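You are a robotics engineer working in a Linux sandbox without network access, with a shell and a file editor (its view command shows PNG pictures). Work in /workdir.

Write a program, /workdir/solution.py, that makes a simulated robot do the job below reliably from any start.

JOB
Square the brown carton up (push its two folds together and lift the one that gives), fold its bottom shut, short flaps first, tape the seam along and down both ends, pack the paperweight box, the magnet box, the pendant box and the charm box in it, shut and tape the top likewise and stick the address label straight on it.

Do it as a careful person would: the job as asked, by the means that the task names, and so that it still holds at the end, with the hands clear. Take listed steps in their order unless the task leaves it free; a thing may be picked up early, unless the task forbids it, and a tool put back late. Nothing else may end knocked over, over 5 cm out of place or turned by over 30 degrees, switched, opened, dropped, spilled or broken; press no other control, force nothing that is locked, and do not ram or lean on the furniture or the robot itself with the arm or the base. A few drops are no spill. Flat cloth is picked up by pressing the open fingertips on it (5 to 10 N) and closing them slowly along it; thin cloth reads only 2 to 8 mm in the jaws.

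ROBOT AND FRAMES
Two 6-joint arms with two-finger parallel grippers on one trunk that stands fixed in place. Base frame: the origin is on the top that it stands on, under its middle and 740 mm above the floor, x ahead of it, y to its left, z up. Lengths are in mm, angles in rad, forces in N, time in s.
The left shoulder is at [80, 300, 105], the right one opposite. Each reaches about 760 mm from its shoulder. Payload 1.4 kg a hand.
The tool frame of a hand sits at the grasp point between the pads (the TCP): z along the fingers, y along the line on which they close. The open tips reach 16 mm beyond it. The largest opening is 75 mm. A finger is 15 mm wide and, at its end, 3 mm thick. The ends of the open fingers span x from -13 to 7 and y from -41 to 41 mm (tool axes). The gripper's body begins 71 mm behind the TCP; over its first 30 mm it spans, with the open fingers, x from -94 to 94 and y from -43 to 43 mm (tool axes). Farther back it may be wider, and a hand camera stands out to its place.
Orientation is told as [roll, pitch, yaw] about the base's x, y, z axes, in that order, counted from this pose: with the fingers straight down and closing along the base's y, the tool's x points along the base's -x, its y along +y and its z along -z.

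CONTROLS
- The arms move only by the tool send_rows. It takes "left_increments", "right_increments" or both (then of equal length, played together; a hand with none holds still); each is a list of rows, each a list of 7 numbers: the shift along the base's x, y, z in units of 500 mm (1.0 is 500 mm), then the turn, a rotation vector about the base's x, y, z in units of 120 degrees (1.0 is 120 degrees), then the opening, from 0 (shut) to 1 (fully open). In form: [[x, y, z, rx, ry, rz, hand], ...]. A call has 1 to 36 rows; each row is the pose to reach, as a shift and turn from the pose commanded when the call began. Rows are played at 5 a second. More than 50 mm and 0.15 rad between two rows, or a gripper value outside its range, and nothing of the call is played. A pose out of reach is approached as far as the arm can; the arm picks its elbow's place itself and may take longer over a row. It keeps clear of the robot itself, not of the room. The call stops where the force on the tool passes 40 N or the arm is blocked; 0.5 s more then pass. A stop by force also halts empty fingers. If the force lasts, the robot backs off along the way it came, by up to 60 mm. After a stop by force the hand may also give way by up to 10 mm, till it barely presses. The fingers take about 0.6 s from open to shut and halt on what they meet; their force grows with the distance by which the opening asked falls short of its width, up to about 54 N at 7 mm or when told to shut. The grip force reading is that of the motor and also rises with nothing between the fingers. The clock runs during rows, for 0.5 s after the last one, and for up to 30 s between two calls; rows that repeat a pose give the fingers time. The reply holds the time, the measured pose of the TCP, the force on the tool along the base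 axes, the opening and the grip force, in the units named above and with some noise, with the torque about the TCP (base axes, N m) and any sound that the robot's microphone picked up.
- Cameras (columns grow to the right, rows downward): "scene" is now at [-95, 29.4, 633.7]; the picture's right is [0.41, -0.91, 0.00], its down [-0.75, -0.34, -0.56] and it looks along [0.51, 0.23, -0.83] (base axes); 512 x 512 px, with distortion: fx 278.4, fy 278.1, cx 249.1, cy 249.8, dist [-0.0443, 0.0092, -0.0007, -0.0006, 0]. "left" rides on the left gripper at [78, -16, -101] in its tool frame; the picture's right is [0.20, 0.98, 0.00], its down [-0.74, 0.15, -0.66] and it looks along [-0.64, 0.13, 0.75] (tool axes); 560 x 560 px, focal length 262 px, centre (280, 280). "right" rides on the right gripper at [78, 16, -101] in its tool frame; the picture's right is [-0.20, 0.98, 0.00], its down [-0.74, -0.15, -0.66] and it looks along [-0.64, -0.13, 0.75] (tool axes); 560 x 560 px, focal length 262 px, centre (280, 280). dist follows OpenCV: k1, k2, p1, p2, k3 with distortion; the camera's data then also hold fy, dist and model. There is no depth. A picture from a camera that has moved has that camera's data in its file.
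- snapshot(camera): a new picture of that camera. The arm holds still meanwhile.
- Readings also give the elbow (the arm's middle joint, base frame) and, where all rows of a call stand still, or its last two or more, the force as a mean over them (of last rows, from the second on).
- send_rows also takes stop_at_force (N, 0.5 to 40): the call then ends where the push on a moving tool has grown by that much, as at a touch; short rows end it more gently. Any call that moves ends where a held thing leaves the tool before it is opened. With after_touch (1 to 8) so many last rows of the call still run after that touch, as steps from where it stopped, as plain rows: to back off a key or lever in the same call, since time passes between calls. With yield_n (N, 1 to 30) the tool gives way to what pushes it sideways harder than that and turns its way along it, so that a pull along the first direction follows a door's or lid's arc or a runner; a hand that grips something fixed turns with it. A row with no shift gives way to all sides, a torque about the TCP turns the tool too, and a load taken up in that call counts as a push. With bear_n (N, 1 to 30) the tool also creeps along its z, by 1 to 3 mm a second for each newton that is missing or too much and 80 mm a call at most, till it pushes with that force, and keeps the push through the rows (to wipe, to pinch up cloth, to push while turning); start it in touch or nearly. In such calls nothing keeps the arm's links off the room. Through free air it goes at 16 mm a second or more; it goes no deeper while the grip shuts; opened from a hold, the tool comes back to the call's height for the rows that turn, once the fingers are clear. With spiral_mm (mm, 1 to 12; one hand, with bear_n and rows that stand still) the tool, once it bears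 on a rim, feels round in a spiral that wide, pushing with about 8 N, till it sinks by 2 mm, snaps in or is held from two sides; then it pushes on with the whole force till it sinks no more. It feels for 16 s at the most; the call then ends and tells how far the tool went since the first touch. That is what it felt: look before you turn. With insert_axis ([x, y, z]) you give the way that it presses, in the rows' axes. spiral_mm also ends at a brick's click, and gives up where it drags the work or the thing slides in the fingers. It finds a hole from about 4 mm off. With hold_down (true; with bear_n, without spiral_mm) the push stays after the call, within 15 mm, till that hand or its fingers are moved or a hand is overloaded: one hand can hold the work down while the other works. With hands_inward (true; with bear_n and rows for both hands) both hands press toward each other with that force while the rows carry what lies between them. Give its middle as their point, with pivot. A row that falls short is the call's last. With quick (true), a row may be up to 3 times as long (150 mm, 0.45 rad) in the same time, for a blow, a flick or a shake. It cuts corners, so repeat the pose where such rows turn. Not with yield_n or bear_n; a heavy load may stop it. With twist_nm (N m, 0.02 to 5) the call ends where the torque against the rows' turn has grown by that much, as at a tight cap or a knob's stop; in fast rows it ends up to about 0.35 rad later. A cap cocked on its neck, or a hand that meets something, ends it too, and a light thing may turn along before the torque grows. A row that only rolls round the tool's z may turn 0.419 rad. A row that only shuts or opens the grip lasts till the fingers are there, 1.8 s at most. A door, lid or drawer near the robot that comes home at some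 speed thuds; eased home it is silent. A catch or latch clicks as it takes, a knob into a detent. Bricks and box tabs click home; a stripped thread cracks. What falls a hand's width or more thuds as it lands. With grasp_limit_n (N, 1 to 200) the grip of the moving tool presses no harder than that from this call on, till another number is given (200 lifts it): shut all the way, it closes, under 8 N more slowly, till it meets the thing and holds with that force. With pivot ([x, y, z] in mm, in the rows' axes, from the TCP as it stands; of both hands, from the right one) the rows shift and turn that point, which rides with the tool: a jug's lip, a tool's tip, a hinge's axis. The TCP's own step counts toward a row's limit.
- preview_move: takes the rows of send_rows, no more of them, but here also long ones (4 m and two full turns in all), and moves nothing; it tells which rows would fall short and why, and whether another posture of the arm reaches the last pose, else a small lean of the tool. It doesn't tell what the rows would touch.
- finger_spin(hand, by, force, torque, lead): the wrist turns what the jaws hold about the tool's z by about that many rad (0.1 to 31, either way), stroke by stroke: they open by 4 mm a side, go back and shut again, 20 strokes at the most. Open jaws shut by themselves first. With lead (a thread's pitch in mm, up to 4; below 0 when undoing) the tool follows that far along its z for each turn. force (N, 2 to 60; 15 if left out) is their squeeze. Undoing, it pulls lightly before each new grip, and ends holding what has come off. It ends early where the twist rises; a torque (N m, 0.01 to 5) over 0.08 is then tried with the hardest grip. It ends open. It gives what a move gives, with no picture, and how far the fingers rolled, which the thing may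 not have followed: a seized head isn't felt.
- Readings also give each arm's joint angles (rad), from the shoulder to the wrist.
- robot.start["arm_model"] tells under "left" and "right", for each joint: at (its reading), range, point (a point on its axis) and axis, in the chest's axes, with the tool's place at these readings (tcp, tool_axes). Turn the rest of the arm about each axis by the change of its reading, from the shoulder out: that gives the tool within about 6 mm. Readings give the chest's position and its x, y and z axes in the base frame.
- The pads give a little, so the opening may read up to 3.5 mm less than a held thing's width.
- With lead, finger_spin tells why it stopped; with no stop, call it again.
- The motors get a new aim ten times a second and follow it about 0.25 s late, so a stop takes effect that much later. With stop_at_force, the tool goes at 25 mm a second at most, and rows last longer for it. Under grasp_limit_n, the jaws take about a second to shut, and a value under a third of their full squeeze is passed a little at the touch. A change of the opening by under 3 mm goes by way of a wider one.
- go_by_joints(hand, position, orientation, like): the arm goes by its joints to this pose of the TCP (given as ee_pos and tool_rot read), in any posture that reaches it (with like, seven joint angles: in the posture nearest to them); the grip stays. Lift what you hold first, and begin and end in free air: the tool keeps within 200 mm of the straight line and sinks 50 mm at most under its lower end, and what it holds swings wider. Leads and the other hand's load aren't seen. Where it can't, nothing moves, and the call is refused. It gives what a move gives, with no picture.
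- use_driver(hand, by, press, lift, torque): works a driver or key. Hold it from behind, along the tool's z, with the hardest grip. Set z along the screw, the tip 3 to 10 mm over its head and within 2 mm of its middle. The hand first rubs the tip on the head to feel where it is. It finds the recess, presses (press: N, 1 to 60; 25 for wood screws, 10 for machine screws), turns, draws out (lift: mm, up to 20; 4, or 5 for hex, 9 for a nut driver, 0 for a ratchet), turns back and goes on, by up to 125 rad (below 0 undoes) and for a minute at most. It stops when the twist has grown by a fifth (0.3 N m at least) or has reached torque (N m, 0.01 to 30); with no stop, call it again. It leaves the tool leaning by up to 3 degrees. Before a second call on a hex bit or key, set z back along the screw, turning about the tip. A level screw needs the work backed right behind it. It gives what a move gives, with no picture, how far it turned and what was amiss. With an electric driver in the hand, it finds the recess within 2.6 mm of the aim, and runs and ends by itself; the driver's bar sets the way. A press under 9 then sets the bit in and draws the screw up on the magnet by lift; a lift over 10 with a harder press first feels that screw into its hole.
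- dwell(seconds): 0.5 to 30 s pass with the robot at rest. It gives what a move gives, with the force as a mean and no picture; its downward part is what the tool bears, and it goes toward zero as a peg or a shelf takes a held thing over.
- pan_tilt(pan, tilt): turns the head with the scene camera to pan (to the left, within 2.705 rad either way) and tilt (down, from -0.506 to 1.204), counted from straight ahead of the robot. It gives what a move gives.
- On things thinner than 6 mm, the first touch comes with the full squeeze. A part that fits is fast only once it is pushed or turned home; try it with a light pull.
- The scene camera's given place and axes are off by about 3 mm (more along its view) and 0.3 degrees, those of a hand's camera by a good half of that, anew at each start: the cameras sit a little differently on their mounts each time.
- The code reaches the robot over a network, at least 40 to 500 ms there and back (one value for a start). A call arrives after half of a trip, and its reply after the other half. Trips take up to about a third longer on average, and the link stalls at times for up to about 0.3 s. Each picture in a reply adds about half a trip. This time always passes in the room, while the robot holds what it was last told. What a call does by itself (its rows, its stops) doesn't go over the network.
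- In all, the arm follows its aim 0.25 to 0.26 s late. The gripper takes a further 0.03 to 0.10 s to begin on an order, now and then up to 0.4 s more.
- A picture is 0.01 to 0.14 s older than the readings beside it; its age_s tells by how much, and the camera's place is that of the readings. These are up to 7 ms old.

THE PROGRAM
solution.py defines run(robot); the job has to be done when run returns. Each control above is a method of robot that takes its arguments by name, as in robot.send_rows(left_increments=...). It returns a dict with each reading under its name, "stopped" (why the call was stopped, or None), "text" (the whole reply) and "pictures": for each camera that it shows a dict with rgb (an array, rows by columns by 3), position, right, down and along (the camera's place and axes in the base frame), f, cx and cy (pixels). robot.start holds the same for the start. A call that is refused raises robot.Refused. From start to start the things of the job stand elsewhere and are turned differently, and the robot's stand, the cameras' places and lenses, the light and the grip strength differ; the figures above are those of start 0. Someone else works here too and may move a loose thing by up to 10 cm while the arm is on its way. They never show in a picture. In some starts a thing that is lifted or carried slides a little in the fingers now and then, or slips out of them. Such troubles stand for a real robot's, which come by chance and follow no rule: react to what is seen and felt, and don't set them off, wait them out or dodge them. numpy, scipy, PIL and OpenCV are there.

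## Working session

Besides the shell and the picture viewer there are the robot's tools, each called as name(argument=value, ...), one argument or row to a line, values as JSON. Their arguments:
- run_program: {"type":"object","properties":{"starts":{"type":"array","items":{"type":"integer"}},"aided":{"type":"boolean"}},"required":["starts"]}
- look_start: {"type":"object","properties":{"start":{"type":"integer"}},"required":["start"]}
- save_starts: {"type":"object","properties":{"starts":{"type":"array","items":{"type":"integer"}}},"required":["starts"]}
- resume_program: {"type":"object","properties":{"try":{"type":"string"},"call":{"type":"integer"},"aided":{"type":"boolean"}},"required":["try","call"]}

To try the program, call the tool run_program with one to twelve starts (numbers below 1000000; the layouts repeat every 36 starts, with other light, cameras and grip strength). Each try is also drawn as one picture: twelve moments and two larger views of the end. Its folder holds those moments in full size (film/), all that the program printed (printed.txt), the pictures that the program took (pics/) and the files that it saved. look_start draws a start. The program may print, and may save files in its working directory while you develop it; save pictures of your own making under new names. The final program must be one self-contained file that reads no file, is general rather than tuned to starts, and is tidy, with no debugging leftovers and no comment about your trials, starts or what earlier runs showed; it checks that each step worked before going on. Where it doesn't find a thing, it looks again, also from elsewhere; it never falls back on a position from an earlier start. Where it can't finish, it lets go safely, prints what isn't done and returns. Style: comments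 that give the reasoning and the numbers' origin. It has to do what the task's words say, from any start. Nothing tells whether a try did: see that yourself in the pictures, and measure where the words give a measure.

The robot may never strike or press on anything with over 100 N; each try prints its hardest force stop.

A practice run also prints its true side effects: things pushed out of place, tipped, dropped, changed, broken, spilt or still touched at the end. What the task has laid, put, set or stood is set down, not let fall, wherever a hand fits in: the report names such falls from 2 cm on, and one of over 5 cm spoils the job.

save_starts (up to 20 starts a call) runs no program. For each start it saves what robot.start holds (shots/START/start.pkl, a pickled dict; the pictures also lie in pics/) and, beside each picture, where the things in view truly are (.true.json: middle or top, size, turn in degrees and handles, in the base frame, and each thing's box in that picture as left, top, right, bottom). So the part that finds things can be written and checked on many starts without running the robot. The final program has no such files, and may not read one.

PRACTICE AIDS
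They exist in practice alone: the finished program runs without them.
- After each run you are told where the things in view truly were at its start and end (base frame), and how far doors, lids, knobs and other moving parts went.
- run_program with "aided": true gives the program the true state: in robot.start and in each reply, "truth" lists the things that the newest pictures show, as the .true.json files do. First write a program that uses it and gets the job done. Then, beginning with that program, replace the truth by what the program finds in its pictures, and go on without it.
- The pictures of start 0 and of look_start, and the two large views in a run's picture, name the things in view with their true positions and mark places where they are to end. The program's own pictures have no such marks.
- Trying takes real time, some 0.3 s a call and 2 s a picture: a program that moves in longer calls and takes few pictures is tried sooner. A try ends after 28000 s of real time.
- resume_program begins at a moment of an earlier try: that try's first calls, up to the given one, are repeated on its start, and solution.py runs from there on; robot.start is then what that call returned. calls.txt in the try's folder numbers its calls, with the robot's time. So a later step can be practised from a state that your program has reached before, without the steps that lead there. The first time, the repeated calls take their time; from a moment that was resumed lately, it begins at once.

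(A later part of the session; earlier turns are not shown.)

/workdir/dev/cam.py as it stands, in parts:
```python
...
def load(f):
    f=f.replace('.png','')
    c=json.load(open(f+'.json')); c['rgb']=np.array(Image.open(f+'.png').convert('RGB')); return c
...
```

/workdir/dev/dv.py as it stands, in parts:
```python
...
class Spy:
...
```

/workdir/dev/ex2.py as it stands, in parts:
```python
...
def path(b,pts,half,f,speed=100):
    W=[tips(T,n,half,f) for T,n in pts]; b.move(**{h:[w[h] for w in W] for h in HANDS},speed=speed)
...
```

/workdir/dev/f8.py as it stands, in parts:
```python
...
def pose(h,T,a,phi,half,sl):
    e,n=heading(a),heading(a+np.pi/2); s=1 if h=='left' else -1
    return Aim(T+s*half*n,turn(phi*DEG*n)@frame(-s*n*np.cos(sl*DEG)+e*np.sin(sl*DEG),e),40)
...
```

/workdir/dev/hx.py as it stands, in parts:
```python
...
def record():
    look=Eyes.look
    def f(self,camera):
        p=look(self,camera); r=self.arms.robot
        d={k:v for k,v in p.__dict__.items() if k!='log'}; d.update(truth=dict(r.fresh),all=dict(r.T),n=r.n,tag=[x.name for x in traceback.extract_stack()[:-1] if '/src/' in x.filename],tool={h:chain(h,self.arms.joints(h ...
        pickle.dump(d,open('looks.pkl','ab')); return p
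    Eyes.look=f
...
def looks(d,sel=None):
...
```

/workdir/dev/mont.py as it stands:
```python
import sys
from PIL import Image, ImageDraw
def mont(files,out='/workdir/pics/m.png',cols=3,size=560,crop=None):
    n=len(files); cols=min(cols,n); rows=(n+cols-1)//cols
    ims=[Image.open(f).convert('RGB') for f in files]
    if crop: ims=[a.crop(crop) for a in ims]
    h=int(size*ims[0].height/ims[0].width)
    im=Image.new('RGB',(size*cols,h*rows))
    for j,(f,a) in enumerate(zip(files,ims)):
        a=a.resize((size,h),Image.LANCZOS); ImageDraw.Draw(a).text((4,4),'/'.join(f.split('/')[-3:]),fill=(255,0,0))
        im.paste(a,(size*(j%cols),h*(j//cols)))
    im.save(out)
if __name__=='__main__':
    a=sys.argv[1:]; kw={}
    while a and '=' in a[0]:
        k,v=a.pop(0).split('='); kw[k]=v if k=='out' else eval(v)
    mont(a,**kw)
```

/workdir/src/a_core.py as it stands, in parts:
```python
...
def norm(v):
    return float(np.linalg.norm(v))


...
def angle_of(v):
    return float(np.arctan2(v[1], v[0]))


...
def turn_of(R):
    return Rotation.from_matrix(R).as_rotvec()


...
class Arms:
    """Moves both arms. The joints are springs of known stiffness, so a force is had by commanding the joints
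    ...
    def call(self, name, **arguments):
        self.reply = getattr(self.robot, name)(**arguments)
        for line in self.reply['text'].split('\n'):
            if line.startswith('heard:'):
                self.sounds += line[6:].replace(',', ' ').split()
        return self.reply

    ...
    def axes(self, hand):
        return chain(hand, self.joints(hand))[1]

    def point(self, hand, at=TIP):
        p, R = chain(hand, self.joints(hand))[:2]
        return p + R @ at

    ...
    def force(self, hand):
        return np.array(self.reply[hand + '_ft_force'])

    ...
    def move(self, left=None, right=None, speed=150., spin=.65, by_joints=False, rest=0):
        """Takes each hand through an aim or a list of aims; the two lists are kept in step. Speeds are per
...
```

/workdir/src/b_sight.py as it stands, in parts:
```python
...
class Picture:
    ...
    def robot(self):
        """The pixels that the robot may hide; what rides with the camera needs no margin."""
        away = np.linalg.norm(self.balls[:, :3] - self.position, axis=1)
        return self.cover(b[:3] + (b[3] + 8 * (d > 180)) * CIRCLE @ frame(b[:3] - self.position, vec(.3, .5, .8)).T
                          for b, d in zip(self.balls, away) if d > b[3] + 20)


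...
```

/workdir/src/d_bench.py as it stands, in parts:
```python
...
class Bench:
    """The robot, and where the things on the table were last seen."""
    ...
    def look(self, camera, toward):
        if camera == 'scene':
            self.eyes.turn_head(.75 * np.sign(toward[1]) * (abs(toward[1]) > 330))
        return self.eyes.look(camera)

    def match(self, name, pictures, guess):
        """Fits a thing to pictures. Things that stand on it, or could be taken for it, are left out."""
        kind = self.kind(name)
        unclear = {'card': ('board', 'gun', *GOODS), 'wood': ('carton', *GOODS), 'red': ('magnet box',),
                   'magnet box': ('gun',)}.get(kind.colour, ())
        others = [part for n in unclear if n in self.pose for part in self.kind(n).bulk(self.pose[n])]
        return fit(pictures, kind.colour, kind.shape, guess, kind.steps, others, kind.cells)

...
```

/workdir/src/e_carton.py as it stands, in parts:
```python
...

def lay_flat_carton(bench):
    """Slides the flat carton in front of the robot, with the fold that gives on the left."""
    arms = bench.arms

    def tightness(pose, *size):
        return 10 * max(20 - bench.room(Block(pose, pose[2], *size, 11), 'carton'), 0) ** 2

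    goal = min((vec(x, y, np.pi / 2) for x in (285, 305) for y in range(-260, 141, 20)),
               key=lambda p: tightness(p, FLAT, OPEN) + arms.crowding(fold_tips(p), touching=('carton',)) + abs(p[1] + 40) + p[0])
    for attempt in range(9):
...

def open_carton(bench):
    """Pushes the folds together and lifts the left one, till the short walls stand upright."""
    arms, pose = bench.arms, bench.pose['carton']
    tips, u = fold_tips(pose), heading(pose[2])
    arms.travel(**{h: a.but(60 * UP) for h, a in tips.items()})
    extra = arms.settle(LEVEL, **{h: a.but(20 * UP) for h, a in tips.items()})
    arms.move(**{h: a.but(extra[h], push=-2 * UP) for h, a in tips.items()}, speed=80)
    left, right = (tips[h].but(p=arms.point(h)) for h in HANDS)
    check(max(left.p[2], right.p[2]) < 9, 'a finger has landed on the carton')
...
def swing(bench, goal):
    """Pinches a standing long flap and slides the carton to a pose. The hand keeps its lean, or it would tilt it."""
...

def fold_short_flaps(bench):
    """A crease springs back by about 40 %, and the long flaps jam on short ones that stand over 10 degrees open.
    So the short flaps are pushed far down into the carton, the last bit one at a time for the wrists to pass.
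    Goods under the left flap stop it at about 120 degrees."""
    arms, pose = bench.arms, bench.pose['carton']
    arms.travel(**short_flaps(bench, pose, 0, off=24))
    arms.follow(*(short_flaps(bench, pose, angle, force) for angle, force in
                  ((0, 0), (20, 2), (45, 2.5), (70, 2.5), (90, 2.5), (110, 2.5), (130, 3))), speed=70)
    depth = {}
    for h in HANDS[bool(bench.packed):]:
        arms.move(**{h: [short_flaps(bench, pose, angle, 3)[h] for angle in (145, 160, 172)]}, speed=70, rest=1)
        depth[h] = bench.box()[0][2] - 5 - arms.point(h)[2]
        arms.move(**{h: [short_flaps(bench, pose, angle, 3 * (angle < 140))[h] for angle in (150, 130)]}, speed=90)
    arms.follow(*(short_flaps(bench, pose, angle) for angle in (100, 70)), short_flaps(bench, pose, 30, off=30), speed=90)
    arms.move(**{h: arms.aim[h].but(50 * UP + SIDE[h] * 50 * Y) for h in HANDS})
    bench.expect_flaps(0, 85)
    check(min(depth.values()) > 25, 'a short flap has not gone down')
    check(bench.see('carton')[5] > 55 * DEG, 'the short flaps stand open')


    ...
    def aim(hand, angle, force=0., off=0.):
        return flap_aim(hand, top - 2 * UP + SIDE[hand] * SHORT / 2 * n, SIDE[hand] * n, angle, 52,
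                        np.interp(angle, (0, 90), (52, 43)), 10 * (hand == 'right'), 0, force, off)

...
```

```bash
cd /workdir; cat dev/plan.py dev/dv.py dev/hx.py; cat solution.py
```

```text
"""planning mock: perfect tracking, things are where they are thought to be; reports clearances per step"""
import sys; sys.path.insert(0,'/workdir/dev')
import dv; from dv import *
import json
def layout(s):
    T={}
    for f in sorted(glob.glob(f'/workdir/shots/{s}/pics/*.true.json'))+sorted(glob.glob(f'/workdir/shots/{s+36}/pics/*.true.json')):
        J=json.load(open(f)); J=J if isinstance(J,list) else J['things']
        for t in J: T.setdefault(t['name'].replace('brown carton ',''),t)
    for d in glob.glob(f'/workdir/runs/080_start{s}'):
        with open(d+'/looks.pkl','rb') as fh:
            try:
                while True: A=pickle.load(fh)['all']
            except EOFError: pass
        for k,t in A.items(): T.setdefault(k,t)
    P={}; g=lambda k,d=0: vec(*T[k]['centre'][:2],T[k]['yaw']*DEG+d)
    t=T['inside']; a=t['yaw']*DEG; P['carton']=np.r_[(vec(*t['top'][:2],0)-45.5*heading(a-np.pi/2)+70*heading(a))[:2],a]
    P['gun']=g('red tape gun'); P['label']=g('address label',-np.pi/2)
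    for n in GOODS: P[n]=g(n)
    P['board']=g('goods board') if 'goods board' in T else np.mean([P[n] for n in GOODS],0)
    y=P['gun'][1]; table=(max(395,5*int((P['gun'][0]+200)/5)),)+((-365,920) if y>300 else (-770,520) if y>50 else (-925,375))
    return P,table
class Fake:
    class Refused(Exception): pass
    def __init__(s,n):
        s.start=pickle.load(open(f'/workdir/shots/{n}/start.pkl','rb')); s.r={k:v for k,v in s.start.items() if k not in('pictures',)}; s.r['time']=0; s.n=0
        s.pose={h:(vec(*s.r[h+'_ee_pos']),Rotation.from_euler('xyz',s.r[h+'_tool_rot']).as_matrix()@POINTING_DOWN) for h in HANDS}
    def send_rows(s,**k):
        for h in HANDS:
            if h+'_increments' in k:
                r=np.array(k[h+'_increments'][-1]); p,R=s.pose[h]; p,R=s.pose[h]=p+500*r[:3],turn(r[3:6]*120*DEG)@R
                s.r[h+'_ee_pos']=list(p); s.r[h+'_tool_rot']=Rotation.from_matrix(R@POINTING_DOWN).as_euler('xyz'); s.r[h+'_gripper_width']=max(75*r[6],2); n=len(k[h+'_increments'])
        s.r['time']+=n/5+.8; s.n+=1; return dict(s.r,text='heard: rip' ,stopped=None)
def mock(n,verbose=False,upto=99):
    dv.STIFFNESS[:]=1e12; b=Bench(Fake(n)); P,b.table=layout(n); worst={}
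    def chk(c,what):
        if not c and ('slide' in what or 'into place' in what): raise Trouble(what)
    dv.check=chk; dv.gun_slip=lambda b:np.zeros(4); b.see=lambda name,*c:b.pose[name]
    for k,p in P.items(): b.note(k,p)
    play=b.arms.play
    def spy(rows):
        A=b.arms; fn=[f.name for f in traceback.extract_stack() if '/src/' in f.filename and 'a_core' not in f.filename]; tr=any(f.name=='travel' for f in traceback.extract_stack())
        names=['table','behind','fixed','self','column']+list(A.blocks); N=len(next(iter(rows.values())))
        for i in list(range(N-1,-1,-2)):
            for h in rows:
                o=HANDS[h=='left']; q,g=rows[h][i]; fx=np.vstack([MAST_BALLS,A.balls(o,*(rows[o][i] if o in rows else (A.sent[o],)))])
                c=dict(zip(names,A.clearances(h,q,fx,g))); c['limit']=200*min((q-LOW).min(),(HIGH-q).min()); B=A.balls(h,q,g)
                c['table']=(B[len(A.held[h])+10:-3,2]-B[len(A.held[h])+10:-3,3]).min()
                for k,v in c.items():
                    if not tr and (k=='carton' or (k in GOODS+('board',) and fn[-1] in('drag','pick_up','pack_one')) or (k=='gun' and 'gun' in ''.join(fn)) or (k=='label' and fn[-1]=='stick_label')): continue
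                    key=(fn[-1]+'*'*tr,h[0],k[:5]); worst[key]=min(worst.get(key,99),v)
        play(rows)
    b.arms.play=spy; b.arms.travel(**PARK) if 0 else None
    b.arms.move(**{h:b.arms.aim[h].but(50*UP) for h in HANDS}) if 0 else None
    b.arms.play=play; b.arms.move(**PARK,by_joints=True); b.arms.play=spy; out=[]; t0=time.process_time()
    for i,(name,f) in enumerate(STEPS[1:upto],1):
        worst.clear(); err=''
        try: f(b)
        except Trouble as e: err=' !!'+[x.name for x in traceback.extract_tb(e.__traceback__) if 'a_core' not in x.filename][-1]+': '+str(e)
        bad=' '.join(f'{k[0]}.{k[1]}.{k[2]}={v:.0f}' for k,v in worst.items() if v<LIM)
        if verbose: print(i,f.__name__,round(b.arms.reply['time']),b.arms.robot.n,round(time.process_time()-t0),b.pose['carton'][:2].round(),bad,err)
        elif bad or err: out.append(f'[{i}] {bad}{err}')
        if err: break
    if not verbose: print(n,*out,flush=True)
    return b
LIM=float(os.environ.get('LIM',8))
if __name__=='__main__':
    S=[int(x) for x in sys.argv[1:]]
    for n in S: mock(n,len(S)==1,int(os.environ.get('UPTO',99)))
"""dev harness: loads src/*.py into this namespace; checkpoints, truth"""
import glob,pickle,sys,os,time,traceback
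for _f in sorted(glob.glob('/workdir/src/[a-z]_*.py')): exec(compile(open(_f).read(),_f,'exec'),globals())
np.set_printoptions(precision=1,suppress=True,linewidth=220)
class Spy:
    def __init__(s,robot,n=0,T=None):
        s._r=robot; s.start=robot.start; s.Refused=robot.Refused; s.n=n; s.T=T or {}; s.fresh={}; s.note(robot.start)
    def note(s,r):
        if r.get('pictures') or r is s.start:
            s.fresh={t['name'].replace('brown carton ',''):t for t in r.get('truth',[]) or []}; s.T.update(s.fresh)
    def __getattr__(s,name):
        def f(**kw):
            r=getattr(s._r,name)(**kw); s.n+=1; s.note(r)
            ex=[l for l in r['text'].split('\n') if l and not l.startswith(('time','left_','right_','chest','head pan','left joints','right joints','stops so')) and 'changed by as much' not in l and name!='snapshot']
            if ex: print('  >>',s.n,' | '.join(ex)[:300])
            return r
        return f
def begin(robot,cls,resume=None):
    sys.stdout=open('log.txt','w',buffering=1)
    if resume:
        d=glob.glob(f'/workdir/runs/{int(resume[0]):03d}_*')[0]
        st=pickle.load(open(f'{d}/ck_{resume[1]}.pkl','rb'))
        spy=Spy(robot,st.pop('_n'),st.pop('_T')); b=cls.__new__(cls); b.__dict__.update(dict(offset={h:np.zeros(6) for h in HANDS},held=dict.fromkeys(HANDS,np.zeros((0,4))),blocks={},shift={h:np.zeros(3) for h in HANDS})); b.__dict__.update(st); b.robot=spy; BASE.update({h:NOMINAL_BASE[h]+b.shift[h] for h in HANDS})
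    else: b=cls(Spy(robot))
    return b
def ck(b,name):
    d={k:v for k,v in b.__dict__.items() if k!='robot' and not callable(v)}; d['_n']=b.robot.n; d['_T']=b.robot.T
    pickle.dump(d,open(f'ck_{name}.pkl','wb')); print('CHECKPOINT',name,'call',b.robot.n,'t',b.reply['time'])
def show(b,*hs,tag=''):
    for h in hs or HANDS:
        a=b.aim[h]; p=b.point(h,a.at)
        print(f' [{b.robot.n}] {tag} {h[0]} at',p,'off',p-a.p,turn_of(b.axes(h)@a.R.T)/DEG,'F',b.force(h),'gap',b.gap(h))
def snap(b,cam='scene'): return b.robot.snapshot(camera=cam)['pictures'][cam]
def angles(b,tag='',cam='scene'):
    snap(b,cam); T=b.robot.fresh
    c=T.get('brown carton',{})
    print('   ANG',tag,' '.join(''.join(x[0] for x in k.split()[:2])+f"={t['now']:.0f}" for k,t in sorted(T.items()) if 'now' in t),'| front',c.get('centre'),c.get('yaw'),c.get('tilt'),'inside',T.get('inside',{}).get('top'),T.get('inside',{}).get('yaw'))
def tr(b,*names,cam='scene'):
    if cam: snap(b,cam)
    for k,t in b.robot.fresh.items():
        if any(n in k for n in names): print('   ',k,{a:v for a,v in t.items() if a not in('name','box','size','moves','shut_open')})
def guard(f):
    def g(robot):
        try: f(robot)
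        except Exception: traceback.print_exc(file=sys.stdout)
    return g
def fixcam(c,h,off,q=None):
    """hand picture's camera corrected by joint offsets (tool pose recovered from the camera's own data)"""
    s=1 if h=='left' else -1
    M=np.column_stack([unit(vec(s*.2,.98,0)),unit(vec(-.74,s*.15,-.66)),unit(vec(-.64,s*.13,.75))]); M=Rotation.from_matrix(M).as_matrix()
    A=np.column_stack([c['right'],c['down'],c['along']]); R=A@M.T; o=vec(78,-16*s,-101); p=np.array(c['position'])-R@o
    q=joints_for(h,p,R)[0]; p2,R2=chain(h,q+off)[:2]; A2=R2@M
    return dict(c,position=p2+R2@o,right=A2[:,0],down=A2[:,1],along=A2[:,2])
"""harness for the full program: records pictures with truth, checkpoints"""
from dv import *
import dv
from PIL import Image
def record():
    look=Eyes.look
    def f(self,camera):
        p=look(self,camera); r=self.arms.robot
        d={k:v for k,v in p.__dict__.items() if k!='log'}; d.update(truth=dict(r.fresh),all=dict(r.T),n=r.n,tag=[x.name for x in traceback.extract_stack()[:-1] if '/src/' in x.filename],tool={h:chain(h,self.arms.joints(h))[:2] for h in HANDS})
        pickle.dump(d,open('looks.pkl','ab')); return p
    Eyes.look=f
def rundirs(run): return sorted(glob.glob(f'/workdir/runs/{int(run):03d}_*'),key=lambda d:int(d.split('start')[-1]))
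def looks(d,sel=None):
    out=[]; F=[f for f in sorted(glob.glob(d+'/pics/*.png'),key=lambda f:int(os.path.basename(f).split('_')[0])) if not os.path.basename(f).startswith('000')]
    with open(d+'/looks.pkl','rb') as fh:
        for i,f in enumerate(F):
            try: m=pickle.load(fh)
            except EOFError: break
            assert m['camera'] in f,(f,m['camera'])
            if sel and not sel(m): continue
            p=Picture.__new__(Picture); p.__dict__.update(m); p.file=f; p.i=i; p.rgb=np.array(Image.open(f).convert('RGB'))
            p.log=np.log(cv2.GaussianBlur(p.rgb.astype(np.float32),(0,0),.6)+4); out.append(p)
    return out
def outline(p,parts,col=(0,255,0),im=None,z=1):
    im=cv2.resize(p.rgb,None,fx=z,fy=z,interpolation=cv2.INTER_CUBIC) if im is None else im
    for part in parts: cv2.polylines(im,[cv2.convexHull(((p.pixels(part)*z-.5)*16).astype(np.int32))],True,col,1,cv2.LINE_AA,4)
    return im
def sheet(ims,cols=4,size=400,out='/workdir/pics/m.png',names=None):
    ims=[cv2.resize(a,(size,int(size*a.shape[0]/a.shape[1])),interpolation=cv2.INTER_AREA if a.shape[1]>size else cv2.INTER_CUBIC) for a in ims]; h=max(a.shape[0] for a in ims); cols=min(cols,len(ims))
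    S=np.zeros((h*((len(ims)+cols-1)//cols),size*cols,3),np.uint8)
    for i,a in enumerate(ims):
        if names: cv2.putText(a,str(names[i]),(3,14),0,.5,(255,0,255),1)
        S[i//cols*h:i//cols*h+a.shape[0],i%cols*size:i%cols*size+size]=a
    Image.fromarray(S).save(out)
import sys; sys.path.insert(0,'/workdir/dev')
from hx import *
@guard
def run(robot):
    record(); b=begin(robot,Arms); e=Eyes(b); home={h:b.joints(h) for h in HANDS}
    P=e.look_round(); t=time.process_time()
    def spot(colours,z):
        pts=np.vstack([p.onto(np.argwhere(ndimage.binary_erosion(sum(p.mask(c) for c in colours)>.9))[:,::-1]+.5,z) for p in P])
        return np.median(pts[(pts[:,0]>60)&(pts[:,0]<480)&(abs(pts[:,1])<850)],0)
    targets=[spot(('paperweight box','pendant box','charm box'),40),spot(('red',),45)]; print(targets)
    b.blocks['all']=Block((300,0),0,440,1700,80)
    PARK={h:Aim([330,s*420,230],down(s*.4,.6)) for h,s in zip(HANDS,(1,-1))}
    b.move(**{h:b.aim[h].but(50*UP) for h in HANDS}); b.travel(right=PARK['right'])
    for h in HANDS:
        T=e.tour(h,targets); P+=T; b.travel(**{h:PARK[h]}); print(h,len(T),time.process_time()-t,b.reply['time'])
    P+=e.look_round()
    pickle.dump((home,e.mount),open('home.pkl','wb'))
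    print('miss',e.adjust(P,home),time.process_time()-t,b.reply['time'])
    for h in HANDS: print(h,b.offset[h]/DEG,b.shift[h],e.error[h][:3],e.error[h][3:]/DEG)
    print(e.error['scene'][:3],e.error['scene'][3:]/DEG)
```

```bash
cd /workdir; grep -n "def true_box" -A14 dev/ex2.py; cat dev/lastpics.py; ls runs | tail -15; ls runs/080_start13; tail -5 runs/080_start13/calls.txt; python3 - <<'E'
import pickle
with open('/workdir/runs/080_start13/looks.pkl','rb') as fh:
    try:
        while True: A=pickle.load(fh)['all']
    except EOFError: pass
for k,t in A.items(): print(k,{a:b for a,b in t.items() if a not in('box','name')})
E
```

```text
3:def true_box(b,cam='scene',say=True):
4-    """centre, axes: ex right wall -> left wall, ey front -> back, ez toward top flaps"""
5-    snap(b,cam); T=b.robot.fresh; M=[];P=[]
6-    th=[T[k]['now'] if k!='back wall' else 180-T[k]['now'] for k in('left wall','right wall','back wall') if k in T][0]*DEG
7-    s=71.5*vec(-np.cos(th),np.sin(th),0)
8-    PARTS={'brown carton':('centre',-s),'back wall':('centre',s),'left wall':('centre',101.5*X),'right wall':('centre',-101.5*X)}
9-    for e,z in(('top',UP),('bottom',-UP)):
10-        PARTS.update({f'front {e} flap':('pivot',-s+50*z),f'back {e} flap':('pivot',s+50*z),f'left {e} flap':('pivot',101.5*X+47*z),f'right {e} flap':('pivot',-101.5*X+47*z)})
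11-    for k,(key,m) in PARTS.items():
12-        if k in T: M.append(m); P.append(T[k][key])
13-    M=np.array(M,float);P=np.array(P,float)
14-    R=Rotation.align_vectors(P-P.mean(0),M-M.mean(0))[0].as_matrix(); C=P.mean(0)-R@M.mean(0)
15-    if say: print('   BOX',C.round(),'ex',np.round(R[:,0]*100),'ez',np.round(R[:,2]*100),'th',round(th/DEG),' '.join(''.join(x[0] for x in k.split()[:2])+f"={t['now']:.0f}" for k,t in sorted(T.items()) if 'flap' in k and abs(t['now'])>2))
16-    return C,R
17-SQ={'left':down(-10*DEG,50*DEG,-70*DEG),'right':down(0,60*DEG,60*DEG)}
import sys,glob,os
sys.path.insert(0,'/workdir/dev')
from mont import mont
# usage: lastpics.py run# sel [kw]; sel: python slice or list over non-start pictures, optional cam=
a=sys.argv[1:]; d=sorted(glob.glob('/workdir/runs/*'))[-1] if a[0]=='-' else glob.glob(f'/workdir/runs/{int(a[0]):03d}_*')[0]
kw={k:v for k,v in (x.split('=') for x in a[2:])}; cam=kw.pop('cam','')
f=[x for x in sorted(glob.glob(d+f'/pics/*{cam}.png')) if not os.path.basename(x).startswith('000')]
sel=eval('f['+a[1]+']') if ':' in a[1] else [f[int(i)] for i in a[1].split(',')]
mont(sel,**{k:(v if k=='out' else eval(v)) for k,v in kw.items()}); print(len(f),[os.path.basename(x) for x in sel])
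077_start13
078_start13
079_start13
080_start0
080_start1
080_start10
080_start13
080_start16
080_start17
080_start18
080_start22
080_start29
080_start3
080_start32
080_start34
calls.txt
film
film.png
home.pkl
log.txt
looks.pkl
pics
printed.txt
solution.py
68 94.9 s snapshot
69 97.2 s pan_tilt
70 97.6 s snapshot
71 99.5 s pan_tilt
72 99.8 s snapshot
brown carton {'centre': [247.0, -187.0, 2.0], 'size': [200.0, 101.0, 4.0], 'yaw': 98.0, 'tilt': 0, 'foot_top_z': [0.0, 4.0]}
paperweight box {'centre': [182.0, -502.0, 28.0], 'size': [54.0, 54.0, 40.0], 'yaw': -129.0, 'tilt': 0, 'foot_top_z': [8.0, 48.0]}
inside {'top': [292.0, -181.0, 74.0], 'size': [188.0, 128.0], 'yaw': 98.0}
magnet box {'centre': [115.0, -576.0, 28.0], 'size': [54.0, 54.0, 40.0], 'yaw': -137.0, 'tilt': 0, 'foot_top_z': [8.0, 48.0]}
pendant box {'centre': [257.0, -568.0, 28.0], 'size': [54.0, 54.0, 40.0], 'yaw': -134.0, 'tilt': 0, 'foot_top_z': [8.0, 48.0]}
charm box {'centre': [190.0, -643.0, 28.0], 'size': [54.0, 54.0, 40.0], 'yaw': -126.0, 'tilt': 0, 'foot_top_z': [8.0, 48.0]}
address label {'centre': [277.0, 312.0, 75.0], 'size': [76.0, 114.0, 0.0], 'yaw': 121.0, 'tilt': 0, 'foot_top_z': [75.0, 76.0]}
left bottom flap {'centre': [333.0, -205.0, 8.0], 'handles': [[357.0, -179.0, 9.0]], 'moves': 'turns', 'axis': [-0.14, 0.99, 0.03], 'pivot': [298.0, -210.0, 8.0], 'now': 0.0, 'shut_open': [90.0, 0.0]}
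label feeder {'centre': [254.0, 299.0, 38.0], 'size': [120.0, 118.0, 75.0], 'yaw': 121.0, 'tilt': 0, 'foot_top_z': [0.0, 75.0]}
front bottom flap {'centre': [333.0, -175.0, 2.0], 'handles': [[364.0, -203.0, 2.0]], 'moves': 'turns', 'axis': [0.14, -0.99, 0.0], 'pivot': [298.0, -180.0, 2.0], 'now': 0.0, 'shut_open': [90.0, 0.0]}
left wall {'centre': [252.0, -217.0, 8.0], 'moves': 'turns', 'axis': [0.99, 0.14, 0.0], 'pivot': [242.0, -148.0, 9.0], 'now': 2.0, 'shut_open': [90.0, 0.0]}
left top flap {'centre': [170.0, -229.0, 8.0], 'handles': [[143.0, -233.0, 8.0]], 'moves': 'turns', 'axis': [0.14, -0.99, -0.03], 'pivot': [205.0, -224.0, 8.0], 'now': 0.0, 'shut_open': [90.0, 0.0]}
front top flap {'centre': [162.0, -199.0, 2.0], 'handles': [[135.0, -203.0, 2.0]], 'moves': 'turns', 'axis': [-0.14, 0.99, 0.0], 'pivot': [197.0, -194.0, 2.0], 'now': 0.0, 'shut_open': [90.0, 0.0]}
red tape gun {'centre': [208.0, 115.0, 29.0], 'size': [307.0, 125.0, 58.0], 'yaw': -175.0, 'tilt': 0, 'foot_top_z': [0.0, 58.0], 'handles': [[299.0, 140.0, 29.0]]}
back bottom flap {'centre': [313.0, -37.0, 11.0], 'handles': [[335.0, -1.0, 11.0]], 'moves': 'turns', 'axis': [-0.14, 0.99, 0.0], 'pivot': [278.0, -42.0, 11.0], 'now': 0.0, 'shut_open': [90.0, 0.0]}
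back wall {'centre': [228.0, -49.0, 11.0], 'moves': 'turns', 'axis': [0.99, 0.14, 0.0], 'pivot': [213.0, 50.0, 9.0], 'now': 178.0, 'shut_open': [90.0, 0.0]}
back top flap {'centre': [142.0, -61.0, 11.0], 'handles': [[115.0, -65.0, 11.0]], 'moves': 'turns', 'axis': [0.14, -0.99, 0.0], 'pivot': [177.0, -56.0, 11.0], 'now': 0.0, 'shut_open': [90.0, 0.0]}
right wall {'centre': [223.0, -19.0, 4.0], 'moves': 'turns', 'axis': [0.99, 0.14, 0.0], 'pivot': [233.0, -88.0, 4.0], 'now': 2.0, 'shut_open': [90.0, 0.0]}
right top flap {'centre': [142.0, -31.0, 4.0], 'handles': [[115.0, -34.0, 4.0]], 'moves': 'turns', 'axis': [-0.14, 0.99, 0.03], 'pivot': [177.0, -26.0, 4.0], 'now': -0.0, 'shut_open': [90.0, 0.0]}
goods board {'centre': [186.0, -572.0, 4.0], 'size': [200.0, 200.0, 8.0], 'yaw': -132.0, 'tilt': 0, 'foot_top_z': [0.0, 8.0]}
right bottom flap {'centre': [305.0, -7.0, 4.0], 'handles': [[335.0, -26.0, 3.0]], 'moves': 'turns', 'axis': [0.14, -0.99, -0.03], 'pivot': [270.0, -12.0, 4.0], 'now': -0.0, 'shut_open': [90.0, 0.0]}
leaflet {'centre': [-192.0, -141.0, 133.0], 'size': [420.0, 193.0, 265.0], 'yaw': 93.0, 'tilt': 0, 'foot_top_z': [0.0, 265.0]}
cream shirt basket {'centre': [-263.0, -490.0, 30.0], 'size': [226.0, 186.0, 60.0], 'yaw': 90.0, 'tilt': 0, 'foot_top_z': [0.0, 60.0]}
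```

```bash
cd /workdir; cat > dev/drv.py <<'E'
"""driver for the full program in the simulator: logs moves and looks against the truth, writes checkpoints"""
from hx import *
import dv
def where(): return '.'.join([f'{x.name}:{x.lineno}' for x in traceback.extract_stack() if '/src/' in x.filename and 'a_core' not in x.filename and 'g_run' not in x.filename][-1:])
def true_carton(T):
    ths=[T[k]['now'] if k!='back wall' else 180-T[k]['now'] for k in('left wall','right wall','back wall') if k in T]
    if not ths: return 'no truth'
    th=ths[0]*DEG; s=71.5*vec(-np.cos(th),np.sin(th),0); M=[];P=[]
    PARTS={'brown carton':('centre',-s),'back wall':('centre',s),'left wall':('centre',101.5*X),'right wall':('centre',-101.5*X)}
    for e,z in(('top',UP),('bottom',-UP)):
        PARTS.update({f'front {e} flap':('pivot',-s+50*z),f'back {e} flap':('pivot',s+50*z),f'left {e} flap':('pivot',101.5*X+47*z),f'right {e} flap':('pivot',-101.5*X+47*z)})
    for k,(key,m) in PARTS.items():
        if k in T: M.append(m); P.append(T[k][key])
    if len(M)<3: return 'no truth'
    M=np.array(M,float);P=np.array(P,float)
    R=Rotation.align_vectors(P-P.mean(0),M-M.mean(0))[0].as_matrix(); C=P.mean(0)-R@M.mean(0)
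    return f'{C.round()} a={angle_of(R[:,0])/DEG:.0f} ez={np.round(R[:,2]*100)} th={th/DEG:.0f} '+' '.join(''.join(x[0] for x in k.split()[:2])+f"={t['now']:.0f}" for k,t in sorted(T.items()) if 'flap' in k and abs(t['now'])>2)
TRUE={'gun':'red tape gun','label':'address label','board':'goods board'}
def truth_of(b,name):
    T=b.arms.robot.fresh
    if name=='carton': return true_carton(T)
    t=T.get(TRUE.get(name,name)); return t and f"{t['centre']} {t['yaw']} tilt {t['tilt']}"
def fmt(p): return f'{p[:2].round()} {(p[2:]/DEG).round()}'
def instrument():
    record(); move=Arms.move; see=Bench.see; match=Bench.match
    def m(s,left=None,right=None,**k):
        n0=len(s.sounds); move(s,left,right,**k); out=[]
        for h,w in zip(HANDS,(left,right)):
            if w is not None:
                a=s.aim[h]; p=s.point(h,a.at); out.append(f'{h[0].upper()} {p.round()} off{(p-a.p).round()} {norm(turn_of(s.axes(h)@a.R.T))/DEG:.0f}d F{s.force(h).round()} g{s.gap(h):.0f}'.replace('.','').replace('  ',' ').replace('[ ','['))
        if not any(x.name=='tour' for x in traceback.extract_stack()): print(f'{s.robot.n} {s.reply["time"]:.0f}s',where(),*out)
    def mt(s,name,pictures,guess):
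        r=match(s,name,pictures,guess); s.last_overlap=r[1]; return r
    def se(s,name,*c):
        r=see(s,name,*c); print(f'{s.arms.robot.n} SEE',where(),name,fmt(r),f'ov {s.last_overlap:.2f} | true',truth_of(s,name)); return r
    Arms.move=m; Bench.see=se; Bench.match=mt
def save(b,i):
    b.arms.call('dwell',seconds=.5); r=b.arms.robot; b.arms.robot=None; rep=b.arms.reply; b.arms.reply={k:v for k,v in rep.items() if k not in('pictures','truth')}
    pickle.dump((b,i,r.n,r.T,dict(BASE)),open(f'ck_{rep["time"]:.1f}.pkl','wb')); b.arms.robot=r
    print('CHECKPOINT before step',i,STEPS[i][0] if i<len(STEPS) else 'end','call',r.n,'t',rep['time'],'cpu',round(time.process_time()))
def load(robot):
    t=robot.start['time']; C=[]
    for f in sorted(glob.glob('/workdir/runs/*/ck_*.pkl'),reverse=True):
        try: tt=float(os.path.basename(f)[3:-4])
        except ValueError: continue
        if abs(tt-t)<1.5:
            c=pickle.load(open(f,'rb')); C.append((abs(tt-t)+sum(norm(vec(*c[0].arms.reply[h+'_ee_pos'])-robot.start[h+'_ee_pos']) for h in HANDS),f,c))
    d,f,(b,i,n,T,base)=min(C,key=lambda c:round(c[0],1)); print('resumed',f,d); BASE.update(base)
    fresh=Bench.__new__(Bench); b.arms.robot=Spy(robot,n,T)
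    return b,i
def drive(robot,upto=99,retry=False,extra=None):
    sys.stdout=open('log.txt','w',buffering=1); instrument()
    b,first=load(robot) if robot.start['time']>1 else (Bench(Spy(robot)),0)
    try:
        if extra: return extra(b)
        if retry:
            def wrapped(i,f):
                def g(b):
                    if i>first and i not in seen: save(b,i)
                    seen.add(i); print('==== STEP',i,STEPS[i][0])
                    try: f(b)
                    except Exception: print('FAILED',traceback.format_exc()[-500:]); raise
                return g
            seen=set(); work(b,[(n,wrapped(i,f)) for i,(n,f) in list(enumerate(STEPS))[first:upto]])
        else:
            for i in range(first,min(upto,len(STEPS))):
                print('==== STEP',i,STEPS[i][0]); STEPS[i][1](b)
                if i==0:
                    for k,p in b.pose.items(): b.arms.robot.fresh=b.arms.robot.T; print('  ',k,fmt(p),'|',truth_of(b,k))
                save(b,i+1)
    except Exception:
        print('FAILED',traceback.format_exc()[-700:])
    for c in ('scene','left','right'):
        b.eyes.look(c)
        if c=='scene': print('END',true_carton(b.arms.robot.fresh))
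E
cat > src/g_run.py <<'E'


# ---------------------------------------------------------------- the job

STEPS = [('finding the things', get_bearings),
         ('making room', make_room),
         ('laying the flat carton in front', lay_flat_carton),
         ('squaring the carton up', square_up),
         ('standing it bottom up', stand_on_top_flaps),
         ('folding the short bottom flaps', fold_short_flaps),
         ('folding the long bottom flaps', shut),
         ('taping the bottom', tape),
         ('turning the carton upright', turn_upright),
         ('packing the goods', pack),
         ('folding the short top flaps', fold_short_flaps),
         ('folding the long top flaps', shut),
         ('taping the top', tape),
         ('sticking the label on', stick_label),
         ('putting the board and the gun back', tidy_up)]
E
python3 - <<'E'
import re
p='/workdir/src/e_carton.py'; s=open(p).read()
s=s.replace("""    lay_flat_carton(bench)
    open_carton(bench)""","""    open_carton(bench)""").replace("""    fold_short_flaps(bench)
    swing(""","""    swing(""")
open(p,'w').write(s)
E
cat > solution.py <<'E'
import sys; sys.path.insert(0,'/workdir/dev')
from drv import *
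def run(robot): drive(robot)
E
```

```text
(no output)
```

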